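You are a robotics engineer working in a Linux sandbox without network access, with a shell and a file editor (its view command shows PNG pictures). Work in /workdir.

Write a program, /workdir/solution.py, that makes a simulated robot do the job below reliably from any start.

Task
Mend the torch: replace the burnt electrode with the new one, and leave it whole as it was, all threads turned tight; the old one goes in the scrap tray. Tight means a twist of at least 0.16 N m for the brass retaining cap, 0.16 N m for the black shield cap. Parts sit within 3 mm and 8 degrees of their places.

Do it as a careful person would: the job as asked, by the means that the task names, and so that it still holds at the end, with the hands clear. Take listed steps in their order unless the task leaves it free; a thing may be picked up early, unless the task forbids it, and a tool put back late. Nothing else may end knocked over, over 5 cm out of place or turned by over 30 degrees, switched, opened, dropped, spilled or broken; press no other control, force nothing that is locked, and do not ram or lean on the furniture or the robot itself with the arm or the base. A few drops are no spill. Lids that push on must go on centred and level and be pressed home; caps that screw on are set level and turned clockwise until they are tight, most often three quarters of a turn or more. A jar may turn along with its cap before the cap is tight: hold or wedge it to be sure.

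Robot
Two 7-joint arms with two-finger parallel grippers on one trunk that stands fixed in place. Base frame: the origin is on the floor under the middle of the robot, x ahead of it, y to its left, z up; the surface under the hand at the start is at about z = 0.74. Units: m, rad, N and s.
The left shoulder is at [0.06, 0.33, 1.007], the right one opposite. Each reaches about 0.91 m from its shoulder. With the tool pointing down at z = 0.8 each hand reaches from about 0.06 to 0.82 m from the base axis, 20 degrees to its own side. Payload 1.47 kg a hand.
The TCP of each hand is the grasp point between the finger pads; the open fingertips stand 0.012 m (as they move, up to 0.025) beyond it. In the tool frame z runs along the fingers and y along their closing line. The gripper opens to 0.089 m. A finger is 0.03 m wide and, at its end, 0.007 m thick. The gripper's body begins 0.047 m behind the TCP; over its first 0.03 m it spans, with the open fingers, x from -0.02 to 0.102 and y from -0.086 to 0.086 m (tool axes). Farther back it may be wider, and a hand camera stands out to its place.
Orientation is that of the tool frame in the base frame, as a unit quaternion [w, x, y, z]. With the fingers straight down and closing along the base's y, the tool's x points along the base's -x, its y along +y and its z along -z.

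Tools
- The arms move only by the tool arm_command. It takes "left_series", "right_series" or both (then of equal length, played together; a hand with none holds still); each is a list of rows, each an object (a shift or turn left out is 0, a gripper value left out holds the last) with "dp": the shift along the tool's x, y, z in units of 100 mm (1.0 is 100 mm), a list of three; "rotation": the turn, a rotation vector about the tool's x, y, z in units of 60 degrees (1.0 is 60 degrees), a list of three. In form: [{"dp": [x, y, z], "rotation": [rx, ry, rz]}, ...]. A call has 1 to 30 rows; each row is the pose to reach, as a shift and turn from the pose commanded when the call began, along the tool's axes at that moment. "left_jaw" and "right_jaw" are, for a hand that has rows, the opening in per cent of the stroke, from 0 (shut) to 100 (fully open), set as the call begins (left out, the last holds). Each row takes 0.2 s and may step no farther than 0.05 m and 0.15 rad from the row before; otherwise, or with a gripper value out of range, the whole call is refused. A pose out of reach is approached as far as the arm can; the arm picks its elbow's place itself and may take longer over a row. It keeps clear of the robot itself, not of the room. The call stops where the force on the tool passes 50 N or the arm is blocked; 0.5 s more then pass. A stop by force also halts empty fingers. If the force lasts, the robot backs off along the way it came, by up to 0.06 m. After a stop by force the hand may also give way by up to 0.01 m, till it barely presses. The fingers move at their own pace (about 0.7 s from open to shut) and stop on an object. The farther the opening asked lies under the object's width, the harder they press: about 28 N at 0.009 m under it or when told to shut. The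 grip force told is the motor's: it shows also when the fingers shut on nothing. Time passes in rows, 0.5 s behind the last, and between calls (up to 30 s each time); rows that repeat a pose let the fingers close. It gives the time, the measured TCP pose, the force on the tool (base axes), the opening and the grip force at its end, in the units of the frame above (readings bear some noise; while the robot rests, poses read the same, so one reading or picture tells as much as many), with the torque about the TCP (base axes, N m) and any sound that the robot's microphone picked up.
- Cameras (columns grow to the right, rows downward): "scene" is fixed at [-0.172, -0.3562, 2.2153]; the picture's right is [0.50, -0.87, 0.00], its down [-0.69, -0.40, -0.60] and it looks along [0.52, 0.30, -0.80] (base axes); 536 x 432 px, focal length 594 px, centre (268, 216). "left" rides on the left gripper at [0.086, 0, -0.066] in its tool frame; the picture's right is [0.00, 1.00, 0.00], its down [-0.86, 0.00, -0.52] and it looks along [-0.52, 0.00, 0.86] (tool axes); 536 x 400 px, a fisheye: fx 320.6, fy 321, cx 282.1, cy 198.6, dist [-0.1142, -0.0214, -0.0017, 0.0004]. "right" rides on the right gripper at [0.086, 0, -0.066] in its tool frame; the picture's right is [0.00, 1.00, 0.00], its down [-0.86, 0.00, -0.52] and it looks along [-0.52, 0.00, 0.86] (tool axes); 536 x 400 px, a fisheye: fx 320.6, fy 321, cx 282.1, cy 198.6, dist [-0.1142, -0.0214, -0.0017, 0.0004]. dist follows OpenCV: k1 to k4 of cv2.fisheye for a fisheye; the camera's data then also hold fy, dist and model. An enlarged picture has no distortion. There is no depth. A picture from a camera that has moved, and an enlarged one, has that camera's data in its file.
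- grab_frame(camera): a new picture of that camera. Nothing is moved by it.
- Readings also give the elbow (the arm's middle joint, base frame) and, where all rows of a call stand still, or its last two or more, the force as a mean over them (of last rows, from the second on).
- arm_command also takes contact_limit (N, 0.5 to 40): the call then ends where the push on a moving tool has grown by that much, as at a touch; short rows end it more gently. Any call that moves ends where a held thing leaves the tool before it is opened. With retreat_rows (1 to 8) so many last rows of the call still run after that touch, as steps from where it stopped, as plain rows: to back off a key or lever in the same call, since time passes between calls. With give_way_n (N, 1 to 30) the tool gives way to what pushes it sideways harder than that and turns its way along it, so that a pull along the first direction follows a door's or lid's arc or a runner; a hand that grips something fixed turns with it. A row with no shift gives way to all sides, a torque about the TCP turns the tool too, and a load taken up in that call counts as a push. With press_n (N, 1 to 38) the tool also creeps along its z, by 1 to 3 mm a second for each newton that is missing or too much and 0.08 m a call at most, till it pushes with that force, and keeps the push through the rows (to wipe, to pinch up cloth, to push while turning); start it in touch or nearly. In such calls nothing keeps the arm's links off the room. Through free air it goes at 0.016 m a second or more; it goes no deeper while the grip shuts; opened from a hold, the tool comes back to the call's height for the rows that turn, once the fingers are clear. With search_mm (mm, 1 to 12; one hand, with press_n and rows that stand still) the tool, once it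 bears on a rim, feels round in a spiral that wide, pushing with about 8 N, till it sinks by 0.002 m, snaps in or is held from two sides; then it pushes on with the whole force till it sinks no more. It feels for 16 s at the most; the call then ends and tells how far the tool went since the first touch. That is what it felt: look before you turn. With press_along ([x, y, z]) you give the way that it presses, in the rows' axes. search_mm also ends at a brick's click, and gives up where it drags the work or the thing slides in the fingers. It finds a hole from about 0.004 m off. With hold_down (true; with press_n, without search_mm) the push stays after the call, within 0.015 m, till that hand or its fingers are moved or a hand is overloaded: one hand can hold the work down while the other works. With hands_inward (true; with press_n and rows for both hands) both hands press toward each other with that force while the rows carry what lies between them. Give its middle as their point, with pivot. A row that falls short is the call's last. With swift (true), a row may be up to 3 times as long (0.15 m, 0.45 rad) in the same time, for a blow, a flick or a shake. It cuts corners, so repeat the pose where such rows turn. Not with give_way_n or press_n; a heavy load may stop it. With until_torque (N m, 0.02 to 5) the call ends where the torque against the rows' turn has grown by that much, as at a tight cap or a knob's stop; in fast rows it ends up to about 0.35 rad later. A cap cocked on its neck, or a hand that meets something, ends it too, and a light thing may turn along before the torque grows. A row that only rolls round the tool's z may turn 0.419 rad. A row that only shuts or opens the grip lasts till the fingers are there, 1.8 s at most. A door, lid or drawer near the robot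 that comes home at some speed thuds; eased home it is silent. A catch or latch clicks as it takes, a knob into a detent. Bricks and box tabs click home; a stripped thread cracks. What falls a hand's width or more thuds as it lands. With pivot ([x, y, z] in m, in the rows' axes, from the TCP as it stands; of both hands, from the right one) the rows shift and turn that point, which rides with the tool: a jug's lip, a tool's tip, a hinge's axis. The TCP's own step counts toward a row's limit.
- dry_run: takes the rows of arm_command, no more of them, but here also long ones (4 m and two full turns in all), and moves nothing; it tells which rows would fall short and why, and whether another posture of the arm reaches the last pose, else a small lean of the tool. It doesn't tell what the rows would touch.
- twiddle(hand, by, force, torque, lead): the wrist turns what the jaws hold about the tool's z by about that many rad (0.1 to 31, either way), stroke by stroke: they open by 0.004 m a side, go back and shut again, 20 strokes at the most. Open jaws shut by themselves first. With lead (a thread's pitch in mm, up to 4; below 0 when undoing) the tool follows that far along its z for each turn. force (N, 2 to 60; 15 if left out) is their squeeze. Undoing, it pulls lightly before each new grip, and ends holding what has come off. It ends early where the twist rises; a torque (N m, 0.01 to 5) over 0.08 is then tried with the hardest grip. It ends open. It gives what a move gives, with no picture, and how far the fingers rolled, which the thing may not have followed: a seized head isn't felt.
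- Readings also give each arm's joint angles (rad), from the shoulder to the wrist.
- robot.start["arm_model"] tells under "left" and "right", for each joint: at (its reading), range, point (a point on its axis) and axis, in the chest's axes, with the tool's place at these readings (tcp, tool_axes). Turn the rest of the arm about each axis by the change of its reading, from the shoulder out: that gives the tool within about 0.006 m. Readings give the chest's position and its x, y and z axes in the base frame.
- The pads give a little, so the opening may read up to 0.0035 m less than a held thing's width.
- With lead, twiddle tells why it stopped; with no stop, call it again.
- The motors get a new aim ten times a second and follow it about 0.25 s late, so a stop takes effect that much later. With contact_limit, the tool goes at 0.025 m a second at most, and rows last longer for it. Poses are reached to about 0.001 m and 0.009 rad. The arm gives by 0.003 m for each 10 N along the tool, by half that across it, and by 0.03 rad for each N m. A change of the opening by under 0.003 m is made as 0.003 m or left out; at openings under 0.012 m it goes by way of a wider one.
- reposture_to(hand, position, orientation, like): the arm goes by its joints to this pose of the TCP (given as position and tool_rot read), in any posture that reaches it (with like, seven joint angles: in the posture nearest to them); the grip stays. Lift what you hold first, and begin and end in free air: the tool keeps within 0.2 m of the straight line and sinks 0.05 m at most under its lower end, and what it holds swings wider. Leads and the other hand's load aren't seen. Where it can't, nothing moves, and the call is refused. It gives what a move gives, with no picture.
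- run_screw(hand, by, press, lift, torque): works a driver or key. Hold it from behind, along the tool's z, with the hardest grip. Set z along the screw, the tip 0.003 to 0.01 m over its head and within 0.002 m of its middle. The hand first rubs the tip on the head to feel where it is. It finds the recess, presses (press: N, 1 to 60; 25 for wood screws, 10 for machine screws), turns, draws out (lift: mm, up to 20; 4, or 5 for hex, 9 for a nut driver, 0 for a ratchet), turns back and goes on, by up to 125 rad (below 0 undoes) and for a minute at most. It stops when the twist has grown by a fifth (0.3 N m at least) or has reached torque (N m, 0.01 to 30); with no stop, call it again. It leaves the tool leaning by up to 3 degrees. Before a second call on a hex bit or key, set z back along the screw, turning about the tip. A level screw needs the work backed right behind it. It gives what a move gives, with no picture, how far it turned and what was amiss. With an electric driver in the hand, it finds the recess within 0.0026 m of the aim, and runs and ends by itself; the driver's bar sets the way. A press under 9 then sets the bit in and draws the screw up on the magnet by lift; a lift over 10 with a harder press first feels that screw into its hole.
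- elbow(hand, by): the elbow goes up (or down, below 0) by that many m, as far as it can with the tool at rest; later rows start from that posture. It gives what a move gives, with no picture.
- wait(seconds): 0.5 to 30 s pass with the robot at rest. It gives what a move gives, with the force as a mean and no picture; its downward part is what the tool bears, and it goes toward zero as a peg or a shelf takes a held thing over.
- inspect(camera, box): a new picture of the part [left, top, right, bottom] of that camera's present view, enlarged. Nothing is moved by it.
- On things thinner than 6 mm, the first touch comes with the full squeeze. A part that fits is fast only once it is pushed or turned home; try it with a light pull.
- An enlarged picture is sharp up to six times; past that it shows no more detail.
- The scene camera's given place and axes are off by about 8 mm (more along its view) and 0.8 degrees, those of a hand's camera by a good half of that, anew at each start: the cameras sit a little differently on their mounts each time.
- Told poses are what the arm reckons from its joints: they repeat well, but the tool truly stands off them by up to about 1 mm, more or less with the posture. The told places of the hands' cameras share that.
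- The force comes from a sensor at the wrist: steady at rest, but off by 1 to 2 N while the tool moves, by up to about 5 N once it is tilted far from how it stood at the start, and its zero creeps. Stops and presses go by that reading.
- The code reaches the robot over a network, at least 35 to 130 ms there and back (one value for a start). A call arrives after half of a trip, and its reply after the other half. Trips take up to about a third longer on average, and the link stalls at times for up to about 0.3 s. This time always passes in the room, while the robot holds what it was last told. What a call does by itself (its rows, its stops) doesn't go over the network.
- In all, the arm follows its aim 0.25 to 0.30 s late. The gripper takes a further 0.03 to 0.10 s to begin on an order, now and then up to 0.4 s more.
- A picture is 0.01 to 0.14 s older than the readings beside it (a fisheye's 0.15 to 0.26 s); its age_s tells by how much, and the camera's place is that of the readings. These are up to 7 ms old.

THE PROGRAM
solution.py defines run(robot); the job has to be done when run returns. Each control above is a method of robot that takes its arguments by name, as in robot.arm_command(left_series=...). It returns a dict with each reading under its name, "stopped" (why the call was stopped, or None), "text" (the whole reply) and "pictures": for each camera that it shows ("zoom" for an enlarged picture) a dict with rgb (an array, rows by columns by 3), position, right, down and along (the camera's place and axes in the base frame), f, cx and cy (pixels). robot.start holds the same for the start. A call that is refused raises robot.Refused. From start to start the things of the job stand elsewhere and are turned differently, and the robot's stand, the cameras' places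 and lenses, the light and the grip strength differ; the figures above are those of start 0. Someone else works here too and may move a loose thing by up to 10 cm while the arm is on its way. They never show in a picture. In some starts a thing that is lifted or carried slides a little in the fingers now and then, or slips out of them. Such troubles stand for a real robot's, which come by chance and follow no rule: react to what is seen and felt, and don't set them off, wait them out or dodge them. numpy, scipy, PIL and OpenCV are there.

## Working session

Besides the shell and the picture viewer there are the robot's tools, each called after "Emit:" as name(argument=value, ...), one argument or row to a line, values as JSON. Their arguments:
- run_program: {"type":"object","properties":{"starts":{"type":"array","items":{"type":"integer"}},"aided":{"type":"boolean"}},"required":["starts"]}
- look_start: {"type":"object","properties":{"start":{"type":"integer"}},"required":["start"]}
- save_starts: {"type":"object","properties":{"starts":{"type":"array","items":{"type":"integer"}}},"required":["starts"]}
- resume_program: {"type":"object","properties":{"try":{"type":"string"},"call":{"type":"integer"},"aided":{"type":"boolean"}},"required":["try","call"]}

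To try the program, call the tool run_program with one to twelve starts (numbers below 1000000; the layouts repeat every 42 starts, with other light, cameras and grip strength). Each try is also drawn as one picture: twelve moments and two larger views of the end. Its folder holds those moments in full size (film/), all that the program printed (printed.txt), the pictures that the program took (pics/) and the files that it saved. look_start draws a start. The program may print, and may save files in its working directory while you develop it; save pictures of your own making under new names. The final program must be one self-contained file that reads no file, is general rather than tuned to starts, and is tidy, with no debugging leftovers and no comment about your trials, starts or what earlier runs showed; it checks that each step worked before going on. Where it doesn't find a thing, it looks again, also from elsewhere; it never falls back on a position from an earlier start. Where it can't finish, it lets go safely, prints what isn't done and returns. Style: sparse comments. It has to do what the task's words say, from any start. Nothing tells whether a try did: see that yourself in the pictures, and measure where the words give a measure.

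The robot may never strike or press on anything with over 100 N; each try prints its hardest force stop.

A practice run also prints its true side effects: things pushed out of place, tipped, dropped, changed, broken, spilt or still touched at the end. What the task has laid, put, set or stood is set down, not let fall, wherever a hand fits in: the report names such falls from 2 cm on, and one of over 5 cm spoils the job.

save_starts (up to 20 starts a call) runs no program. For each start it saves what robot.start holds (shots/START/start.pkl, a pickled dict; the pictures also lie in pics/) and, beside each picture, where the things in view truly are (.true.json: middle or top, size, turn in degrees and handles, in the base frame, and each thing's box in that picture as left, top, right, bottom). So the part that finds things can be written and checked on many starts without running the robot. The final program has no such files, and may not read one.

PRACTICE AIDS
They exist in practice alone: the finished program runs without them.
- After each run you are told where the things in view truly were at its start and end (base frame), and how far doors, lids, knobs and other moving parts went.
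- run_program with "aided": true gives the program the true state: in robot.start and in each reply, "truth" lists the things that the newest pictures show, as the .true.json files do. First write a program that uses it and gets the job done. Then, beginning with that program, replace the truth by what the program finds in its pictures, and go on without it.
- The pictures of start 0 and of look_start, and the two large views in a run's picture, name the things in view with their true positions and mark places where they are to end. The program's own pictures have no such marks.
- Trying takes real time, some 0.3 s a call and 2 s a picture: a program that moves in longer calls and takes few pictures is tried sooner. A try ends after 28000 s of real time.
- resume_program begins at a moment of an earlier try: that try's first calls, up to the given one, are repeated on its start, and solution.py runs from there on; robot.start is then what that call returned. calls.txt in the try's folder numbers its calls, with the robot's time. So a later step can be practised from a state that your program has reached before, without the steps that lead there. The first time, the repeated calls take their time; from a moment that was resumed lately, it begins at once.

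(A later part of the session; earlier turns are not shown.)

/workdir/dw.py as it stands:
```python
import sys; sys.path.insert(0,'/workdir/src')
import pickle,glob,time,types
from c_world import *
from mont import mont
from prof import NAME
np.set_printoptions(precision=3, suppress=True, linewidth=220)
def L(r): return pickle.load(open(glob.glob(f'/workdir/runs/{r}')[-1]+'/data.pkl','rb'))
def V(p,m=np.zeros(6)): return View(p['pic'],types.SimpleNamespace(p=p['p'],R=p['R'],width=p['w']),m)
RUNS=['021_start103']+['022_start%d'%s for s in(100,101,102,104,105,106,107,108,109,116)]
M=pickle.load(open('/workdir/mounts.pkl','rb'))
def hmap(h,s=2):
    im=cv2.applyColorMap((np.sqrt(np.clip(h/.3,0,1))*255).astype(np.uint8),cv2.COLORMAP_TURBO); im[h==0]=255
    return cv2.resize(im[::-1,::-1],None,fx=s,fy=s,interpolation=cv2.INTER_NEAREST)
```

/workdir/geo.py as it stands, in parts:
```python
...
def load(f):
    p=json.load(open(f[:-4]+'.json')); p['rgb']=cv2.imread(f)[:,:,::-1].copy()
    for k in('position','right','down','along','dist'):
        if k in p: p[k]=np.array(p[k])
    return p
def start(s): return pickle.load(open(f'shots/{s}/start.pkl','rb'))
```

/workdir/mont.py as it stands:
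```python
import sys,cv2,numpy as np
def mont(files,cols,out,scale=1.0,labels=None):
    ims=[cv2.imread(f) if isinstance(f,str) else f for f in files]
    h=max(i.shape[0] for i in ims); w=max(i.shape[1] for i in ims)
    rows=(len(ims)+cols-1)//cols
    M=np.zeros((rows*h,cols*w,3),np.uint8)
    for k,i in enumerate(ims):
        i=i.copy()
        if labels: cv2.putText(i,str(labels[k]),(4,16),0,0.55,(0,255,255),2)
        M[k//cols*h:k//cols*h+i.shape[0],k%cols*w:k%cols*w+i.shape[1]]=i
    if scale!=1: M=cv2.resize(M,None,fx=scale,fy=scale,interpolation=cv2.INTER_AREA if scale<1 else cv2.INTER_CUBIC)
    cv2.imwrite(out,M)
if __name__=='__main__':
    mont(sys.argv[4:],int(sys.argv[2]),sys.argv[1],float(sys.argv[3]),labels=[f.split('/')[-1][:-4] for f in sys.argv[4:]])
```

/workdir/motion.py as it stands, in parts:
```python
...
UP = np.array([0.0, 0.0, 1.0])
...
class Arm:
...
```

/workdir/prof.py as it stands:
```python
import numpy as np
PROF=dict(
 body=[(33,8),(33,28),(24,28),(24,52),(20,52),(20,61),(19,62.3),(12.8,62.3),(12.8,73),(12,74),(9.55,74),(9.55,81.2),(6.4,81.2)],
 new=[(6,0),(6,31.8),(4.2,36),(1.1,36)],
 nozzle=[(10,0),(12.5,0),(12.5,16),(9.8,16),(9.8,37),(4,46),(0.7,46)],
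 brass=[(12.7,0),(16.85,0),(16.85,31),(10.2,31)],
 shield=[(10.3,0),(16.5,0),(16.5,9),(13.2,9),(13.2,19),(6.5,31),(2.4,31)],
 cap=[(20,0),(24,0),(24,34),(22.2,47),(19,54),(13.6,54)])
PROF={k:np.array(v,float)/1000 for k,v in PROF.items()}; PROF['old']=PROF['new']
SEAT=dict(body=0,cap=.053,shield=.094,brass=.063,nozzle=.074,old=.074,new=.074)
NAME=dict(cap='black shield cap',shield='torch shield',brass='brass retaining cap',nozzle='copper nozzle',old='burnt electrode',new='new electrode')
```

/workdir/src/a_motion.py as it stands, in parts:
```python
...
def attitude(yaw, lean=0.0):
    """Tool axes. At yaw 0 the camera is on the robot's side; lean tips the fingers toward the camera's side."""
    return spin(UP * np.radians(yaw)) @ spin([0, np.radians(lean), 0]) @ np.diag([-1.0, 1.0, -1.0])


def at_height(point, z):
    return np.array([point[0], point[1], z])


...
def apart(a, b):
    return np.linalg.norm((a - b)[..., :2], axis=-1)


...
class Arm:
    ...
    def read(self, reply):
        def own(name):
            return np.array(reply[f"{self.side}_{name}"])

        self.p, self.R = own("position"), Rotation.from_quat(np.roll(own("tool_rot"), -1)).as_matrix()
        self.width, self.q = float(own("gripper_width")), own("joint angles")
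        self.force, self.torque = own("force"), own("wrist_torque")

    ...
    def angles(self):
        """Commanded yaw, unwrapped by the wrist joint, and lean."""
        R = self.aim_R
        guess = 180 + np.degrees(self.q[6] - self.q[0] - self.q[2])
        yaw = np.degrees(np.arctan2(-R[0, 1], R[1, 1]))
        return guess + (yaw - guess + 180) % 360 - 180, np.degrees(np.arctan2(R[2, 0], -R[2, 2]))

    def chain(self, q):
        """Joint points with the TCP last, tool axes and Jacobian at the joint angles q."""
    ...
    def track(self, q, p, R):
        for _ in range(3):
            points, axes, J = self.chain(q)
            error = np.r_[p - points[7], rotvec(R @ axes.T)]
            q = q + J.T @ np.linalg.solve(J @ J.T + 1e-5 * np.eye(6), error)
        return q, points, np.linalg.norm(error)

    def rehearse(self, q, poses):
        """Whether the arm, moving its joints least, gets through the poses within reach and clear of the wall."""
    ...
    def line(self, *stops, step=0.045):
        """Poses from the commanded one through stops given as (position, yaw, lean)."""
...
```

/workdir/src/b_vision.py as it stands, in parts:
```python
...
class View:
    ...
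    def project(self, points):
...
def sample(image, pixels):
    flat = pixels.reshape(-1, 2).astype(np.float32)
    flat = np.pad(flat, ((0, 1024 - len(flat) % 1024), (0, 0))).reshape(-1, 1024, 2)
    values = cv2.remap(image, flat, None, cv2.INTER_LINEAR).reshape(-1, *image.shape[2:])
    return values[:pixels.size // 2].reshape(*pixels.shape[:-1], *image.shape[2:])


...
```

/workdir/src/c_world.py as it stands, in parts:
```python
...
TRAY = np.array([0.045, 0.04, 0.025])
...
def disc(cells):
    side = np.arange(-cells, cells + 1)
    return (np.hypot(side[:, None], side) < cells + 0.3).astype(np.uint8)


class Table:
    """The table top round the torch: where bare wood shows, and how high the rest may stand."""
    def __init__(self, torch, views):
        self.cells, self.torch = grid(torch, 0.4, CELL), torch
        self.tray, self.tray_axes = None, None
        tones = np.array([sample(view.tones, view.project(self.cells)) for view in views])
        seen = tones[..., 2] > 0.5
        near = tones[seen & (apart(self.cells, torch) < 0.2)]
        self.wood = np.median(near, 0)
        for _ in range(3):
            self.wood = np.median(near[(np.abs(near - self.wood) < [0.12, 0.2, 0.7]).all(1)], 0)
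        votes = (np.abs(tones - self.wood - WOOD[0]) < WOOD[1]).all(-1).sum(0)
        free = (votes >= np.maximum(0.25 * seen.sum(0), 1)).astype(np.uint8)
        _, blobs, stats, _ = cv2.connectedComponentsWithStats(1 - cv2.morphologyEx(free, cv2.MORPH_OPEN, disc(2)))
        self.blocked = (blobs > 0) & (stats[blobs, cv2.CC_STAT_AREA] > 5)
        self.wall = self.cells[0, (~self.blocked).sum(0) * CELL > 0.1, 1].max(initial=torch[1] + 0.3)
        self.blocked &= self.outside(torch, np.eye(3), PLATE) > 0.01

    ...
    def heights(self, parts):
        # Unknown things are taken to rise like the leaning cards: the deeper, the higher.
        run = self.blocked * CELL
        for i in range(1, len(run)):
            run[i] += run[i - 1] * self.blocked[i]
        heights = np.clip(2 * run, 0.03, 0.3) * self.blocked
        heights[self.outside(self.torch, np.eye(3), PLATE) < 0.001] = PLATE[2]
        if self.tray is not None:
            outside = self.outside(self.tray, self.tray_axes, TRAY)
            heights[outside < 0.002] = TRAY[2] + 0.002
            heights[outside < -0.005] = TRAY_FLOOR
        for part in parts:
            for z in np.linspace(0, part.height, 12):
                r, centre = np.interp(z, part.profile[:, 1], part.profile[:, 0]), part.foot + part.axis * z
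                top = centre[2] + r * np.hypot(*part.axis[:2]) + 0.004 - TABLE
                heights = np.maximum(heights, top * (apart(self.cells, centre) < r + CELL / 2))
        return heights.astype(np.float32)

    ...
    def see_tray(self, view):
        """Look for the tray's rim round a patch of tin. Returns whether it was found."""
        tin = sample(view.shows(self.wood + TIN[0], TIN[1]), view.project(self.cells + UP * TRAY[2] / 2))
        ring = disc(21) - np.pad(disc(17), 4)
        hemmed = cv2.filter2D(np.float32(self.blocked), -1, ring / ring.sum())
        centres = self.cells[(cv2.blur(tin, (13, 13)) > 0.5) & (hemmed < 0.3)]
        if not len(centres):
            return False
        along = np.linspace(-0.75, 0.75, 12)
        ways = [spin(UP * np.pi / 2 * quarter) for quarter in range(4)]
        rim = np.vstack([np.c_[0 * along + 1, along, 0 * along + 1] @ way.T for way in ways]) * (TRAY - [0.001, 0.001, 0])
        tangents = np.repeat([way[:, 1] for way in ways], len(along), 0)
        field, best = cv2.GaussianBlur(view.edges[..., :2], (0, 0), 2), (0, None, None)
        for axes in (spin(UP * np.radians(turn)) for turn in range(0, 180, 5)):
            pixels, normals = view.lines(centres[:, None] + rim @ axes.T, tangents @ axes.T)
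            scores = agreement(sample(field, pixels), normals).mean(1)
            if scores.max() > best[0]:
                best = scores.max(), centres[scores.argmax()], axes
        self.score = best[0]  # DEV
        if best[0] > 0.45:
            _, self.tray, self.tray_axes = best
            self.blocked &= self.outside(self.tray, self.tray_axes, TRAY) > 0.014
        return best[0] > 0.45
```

View /workdir/v/a.png

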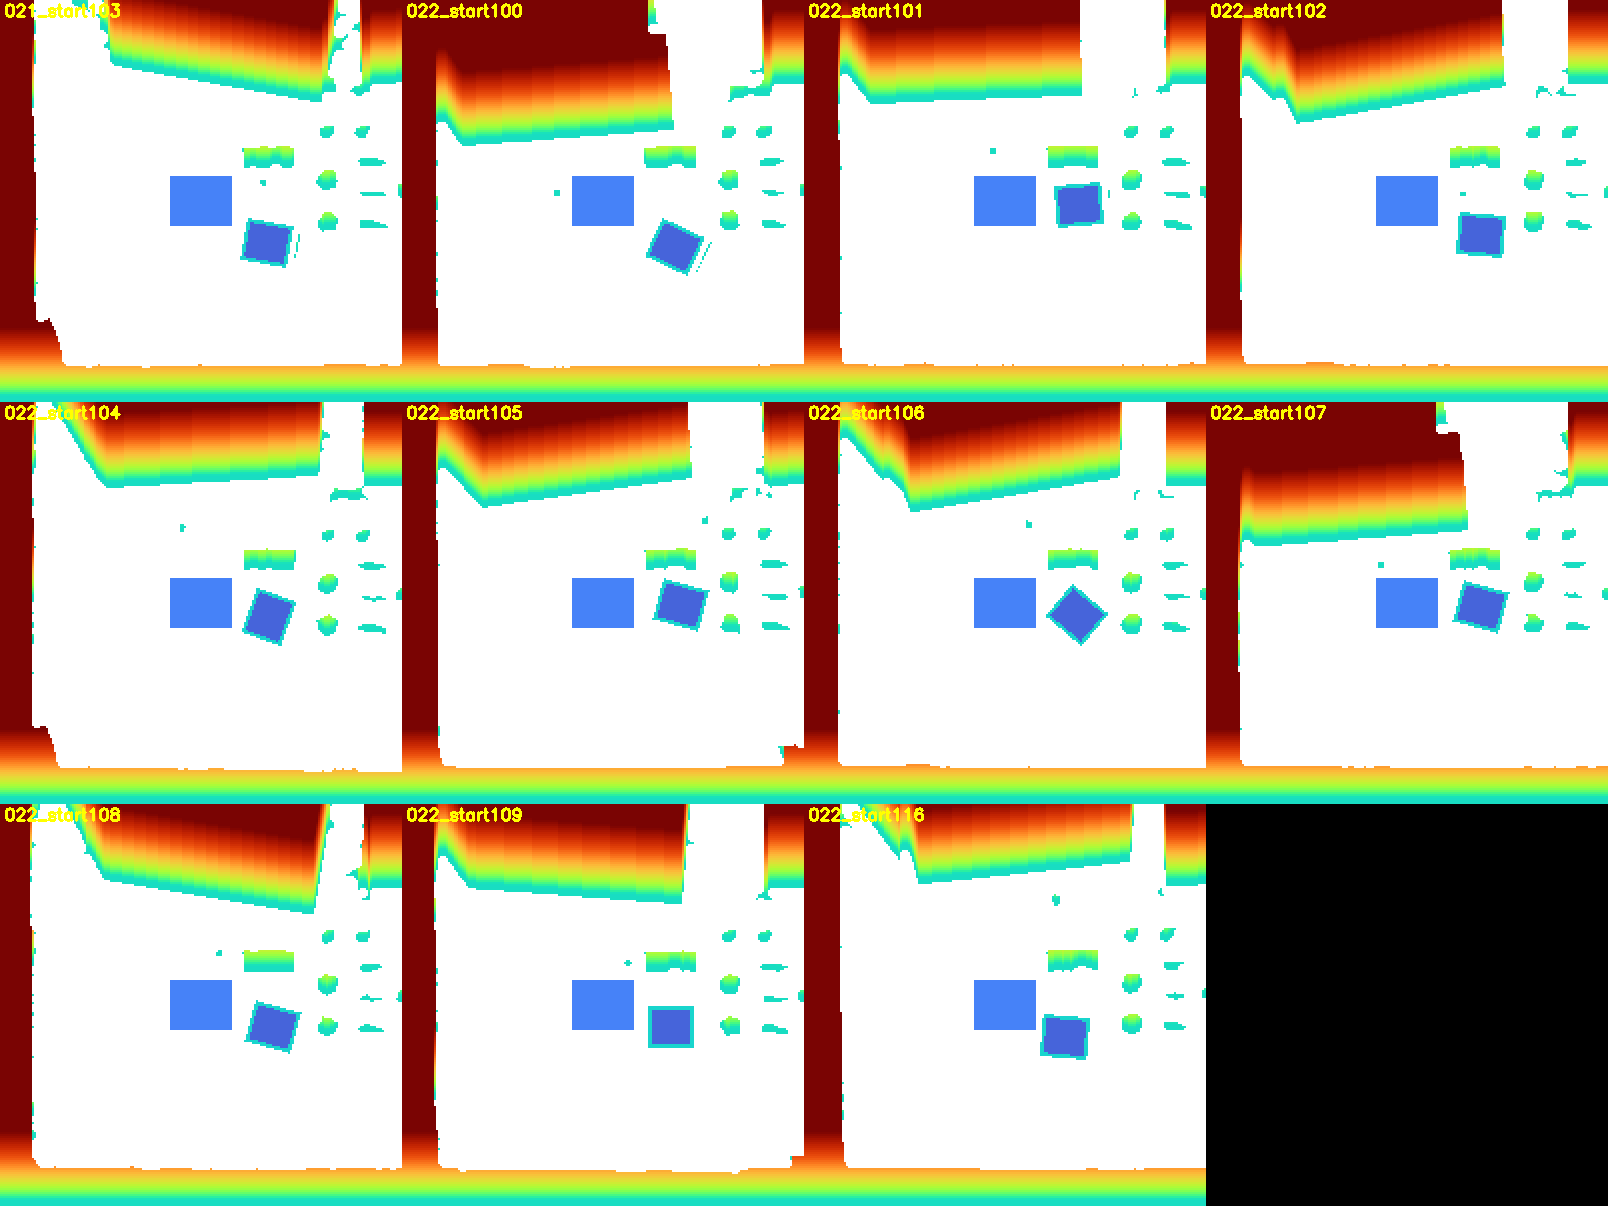

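```bash
cd /workdir && sed -i 's/        self.score = best\[0\]  # DEV/        self.score, self.best = best[0], best  # DEV/' src/c_world.py && cat > t9.py <<'E'
from dw import *
ims=[];lab=[]
for r in RUNS:
    D=L(r); m,T=M[r]
    vs=[V(p,m) for p in D['pics'] if p['tag'] in('survey','ring')]
    tb=Table(T,vs); out=[]
    Y=[p['truth']['scrap tray'] for p in D['pics'] if 'scrap tray' in p['truth']][0]
    for p in D['pics']:
        if p['tag'] not in('survey','ring','tray','spot','wide'): continue
        tb.score=-1; t2=Table.__new__(Table); t2.__dict__=dict(tb.__dict__); t2.blocked=tb.blocked.copy(); v=V(p,m)
        ok=t2.see_tray(v)
        if t2.score>.3 and apart(t2.best[1],np.array(Y['centre']))>.008: out.append('%s %.2f %s %s'%(p['tag'],t2.score,t2.best[1][:2]-T[:2],t2.best[1][:2]-Y['centre'][:2]))
        if p['tag']=='tray':
            im=p['pic']['rgb'][:,:,::-1].copy(); im[v.clear==0]//=2; im[v.clear==0,0]+=60
            c=np.array([[1,1,1],[1,-1,1],[-1,-1,1],[-1,1,1]])*TRAY@t2.tray_axes.T+t2.tray
            cv2.polylines(im,[v.project(c).round().astype(np.int32)],True,(0,255,0)); ims.append(im)
    print(r,out)
mont(ims[:6],3,'v/a.png')
E
python t9.py
```

```text
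021_start103 ['spot 0.32 [-0.016  0.012] [0.069 0.149]', 'wide 0.36 [-0.016 -0.016] [0.069 0.121]', 'wide 0.31 [-0.016  0.012] [0.069 0.149]']
022_start100 ['survey 0.34 [ 0.008 -0.028] [0.098 0.122]', 'spot 0.36 [-0.016  0.012] [0.074 0.162]', 'wide 0.44 [0.004 0.032] [0.094 0.182]', 'wide 0.38 [-0.016 -0.016] [0.074 0.134]', 'wide 0.35 [-0.016  0.012] [0.074 0.162]']
022_start101 ['survey 0.40 [-0.004 -0.024] [0.007 0.126]', 'survey 0.31 [ 0.016 -0.024] [0.027 0.126]', 'spot 0.40 [-0.016 -0.016] [-0.005  0.134]', 'wide 0.39 [-0.016 -0.016] [-0.005  0.134]', 'wide 0.32 [-0.012  0.02 ] [-0.001  0.17 ]']
022_start102 ['survey 0.32 [ 0.008 -0.028] [0.075 0.122]', 'wide 0.37 [0.   0.02] [0.067 0.17 ]', 'wide 0.41 [-0.016 -0.016] [0.051 0.134]']
022_start104 ['survey 0.33 [ 0.012 -0.028] [0.038 0.108]', 'spot 0.30 [-0.016  0.012] [0.01  0.148]', 'spot 0.34 [-0.016 -0.016] [0.01 0.12]', 'wide 0.34 [-0.016 -0.016] [0.01 0.12]']
022_start105 ['survey 0.41 [ 0.    -0.024] [0.005 0.134]', 'ring 0.35 [ 0.    -0.136] [0.005 0.022]', 'spot 0.33 [-0.012  0.02 ] [-0.007  0.178]', 'spot 0.38 [-0.016 -0.016] [-0.011  0.142]', 'wide 0.40 [-0.016 -0.016] [-0.011  0.142]']
022_start106 ['survey 0.37 [ 0.008 -0.028] [0.031 0.116]', 'spot 0.37 [-0.012  0.02 ] [0.011 0.164]', 'spot 0.36 [0.   0.02] [0.023 0.164]', 'wide 0.54 [-0.004 -0.108] [0.019 0.036]', 'wide 0.35 [-0.004  0.02 ] [0.019 0.164]', 'wide 0.40 [-0.016 -0.016] [0.007 0.128]', 'wide 0.39 [-0.012  0.02 ] [0.011 0.164]']
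022_start107 ['survey 0.32 [ 0.012 -0.028] [0.02  0.118]', 'spot 0.38 [-0.016 -0.016] [-0.008  0.13 ]', 'wide 0.43 [ 0.    -0.108] [0.008 0.038]']
022_start108 ['survey 0.30 [ 0.012 -0.028] [0.055 0.113]', 'ring 0.33 [-0.012 -0.016] [0.031 0.125]']
022_start109 ['spot 0.37 [-0.016  0.012] [0.031 0.152]', 'spot 0.41 [-0.016 -0.016] [0.031 0.124]', 'spot 0.31 [0.   0.02] [0.047 0.16 ]', 'wide 0.33 [0.   0.02] [0.047 0.16 ]', 'wide 0.46 [-0.012  0.016] [0.035 0.156]']
022_start116 ['survey 0.35 [ 0.016 -0.024] [0.08  0.097]', 'spot 0.38 [-0.016 -0.016] [0.048 0.105]']
```

View /workdir/v/a.png

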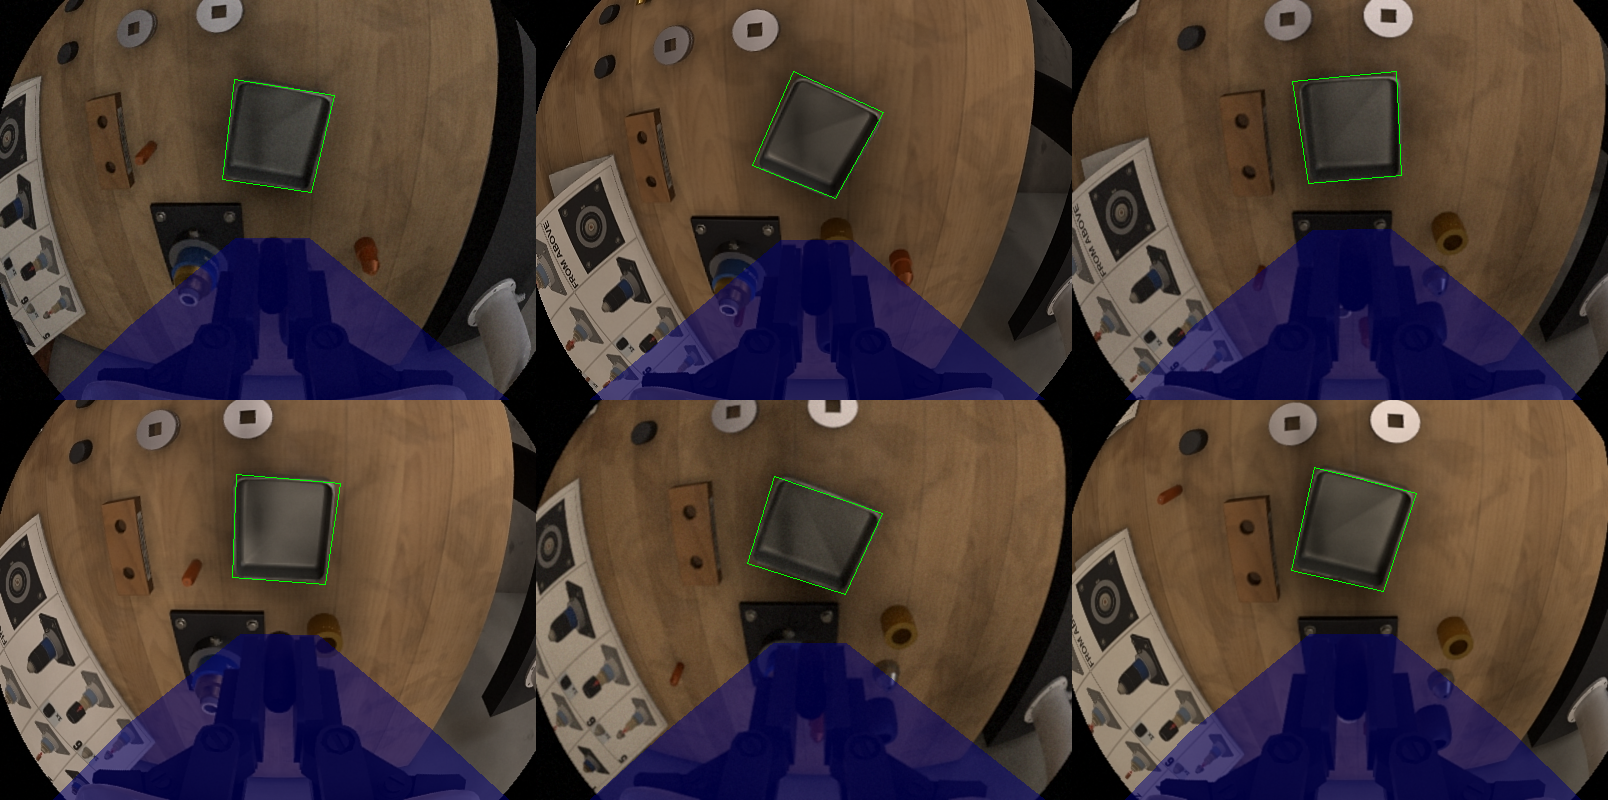

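```bash
cd /workdir && python - <<'E'
s=open('src/c_world.py').read()
s=s.replace('''        centres = self.cells[(cv2.blur(tin, (13, 13)) > 0.5) & (hemmed < 0.3)]
''','''        whole = cv2.erode(sample(view.clear, view.project(self.cells + UP * TRAY[2])), disc(11))
        centres = self.cells[(cv2.blur(tin, (13, 13)) > 0.5) & (hemmed < 0.3) & (whole > 0)
                             & (apart(self.cells, self.torch) > 0.08)]
''')
s=s.replace('''        self.blocked = (blobs > 0) & (stats[blobs, cv2.CC_STAT_AREA] > 5)
''','''        area = stats[blobs, cv2.CC_STAT_AREA] * (blobs > 0)
        self.blocked, self.large = area > 5, area > 2000
''')
s=s.replace('''        # Unknown things are taken to rise like the leaning cards: the deeper, the higher.
        run = self.blocked * CELL
        for i in range(1, len(run)):
            run[i] += run[i - 1] * self.blocked[i]
''','''        # Small things are taken to be low, large ones to rise like the leaning cards.
        run = self.large * CELL
        for i in range(1, len(run)):
            run[i] += run[i - 1] * self.large[i]
''')
open('src/c_world.py','w').write(s)
E
python t9.py; python - <<'E'
import sys; sys.path.insert(0,'/workdir')
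from dw import *
st=pickle.load(open('/workdir/shots/0/start.pkl','rb'))
a=Arm(types.SimpleNamespace(start=st),'left'); a.wall=.6
q=np.array([.345,.2,0,1.8,0,1.1,np.pi+.345-np.pi]); p=a.shoulder+[.5,-.18,.04]
for k in range(3): q,_,e=a.track(q,p,attitude(180))
a.q=q; a.aim_p=p; a.aim_R=attitude(180); print(a.angles(),a.shoulder)
P,R,_=a.chain(q); print((P-P[7])@R)
for lean in(0,20,30,40,50,55):
  for side in (0,40):
    out=[]
    for az in(-35,-10):
        best=None
        for d in np.arange(.66,.95,.005):
            tcp=at_height(a.shoulder+d*np.array([np.cos(np.radians(az)),np.sin(np.radians(az)),0]),.779); y=180+az+side
            if a.rehearse(a.q,a.line((at_height(tcp,TRAVEL),y,lean),(tcp,y,lean))): best=d,np.linalg.norm(tcp-attitude(y,lean)[:,2]*.27-a.shoulder)
            else: break
        out.append(np.round(best,3) if best else None)
    print(lean,side,out)
E
```

```text
021_start103 []
022_start100 ['wide 0.36 [ 0.26  -0.192] [ 0.35  -0.042]']
022_start101 ['ring 0.34 [-0.024 -0.144] [-0.013  0.006]', 'spot 0.31 [-0.012 -0.112] [-0.001  0.038]', 'wide 0.37 [-0.012 -0.112] [-0.001  0.038]']
022_start102 []
022_start104 []
022_start105 ['ring 0.30 [-0.024 -0.144] [-0.019  0.014]', 'wide 0.31 [ 0.    -0.108] [0.005 0.05 ]']
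022_start106 ['spot 0.34 [ 0.    -0.108] [0.023 0.036]', 'wide 0.54 [-0.004 -0.108] [0.019 0.036]', 'wide 0.35 [ 0.    -0.108] [0.023 0.036]']
022_start107 ['ring 0.47 [-0.016 -0.14 ] [-0.008  0.006]', 'spot 0.30 [ 0.    -0.108] [0.008 0.038]', 'spot 0.31 [-0.028 -0.14 ] [-0.02   0.006]', 'wide 0.43 [ 0.    -0.108] [0.008 0.038]']
022_start108 []
022_start109 ['spot 0.34 [-0.048 -0.112] [-0.001  0.028]', 'wide 0.33 [-0.048 -0.112] [-0.001  0.028]']
022_start116 ['spot 0.32 [0.228 0.14 ] [0.292 0.261]']
(np.float64(180.0), np.float64(0.0)) [0.06  0.33  1.007]
[[-0.5   -0.18   0.04 ]
 [-0.5   -0.18   0.04 ]
 [-0.45  -0.162 -0.248]
 [-0.402 -0.145 -0.239]
 [-0.071 -0.026 -0.247]
 [-0.071 -0.026 -0.247]
 [-0.    -0.    -0.15 ]
 [ 0.     0.     0.   ]]
0 0 [array([0.695, 0.696]), array([0.695, 0.696])]
0 40 [array([0.695, 0.696]), array([0.695, 0.696])]
20 0 [array([0.785, 0.693]), array([0.785, 0.693])]
20 40 [array([0.765, 0.697]), array([0.765, 0.697])]
30 0 [array([0.825, 0.69 ]), array([0.825, 0.69 ])]
30 40 [array([0.795, 0.697]), array([0.795, 0.697])]
40 0 [array([0.85 , 0.677]), array([0.85 , 0.677])]
40 40 [array([0.82 , 0.696]), array([0.82 , 0.696])]
50 0 [array([0.865, 0.66 ]), array([0.865, 0.66 ])]
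50 40 [array([0.83 , 0.687]), array([0.835, 0.692])]
55 0 [None, array([0.87 , 0.653])]
55 40 [array([0.835, 0.685]), array([0.835, 0.685])]
```

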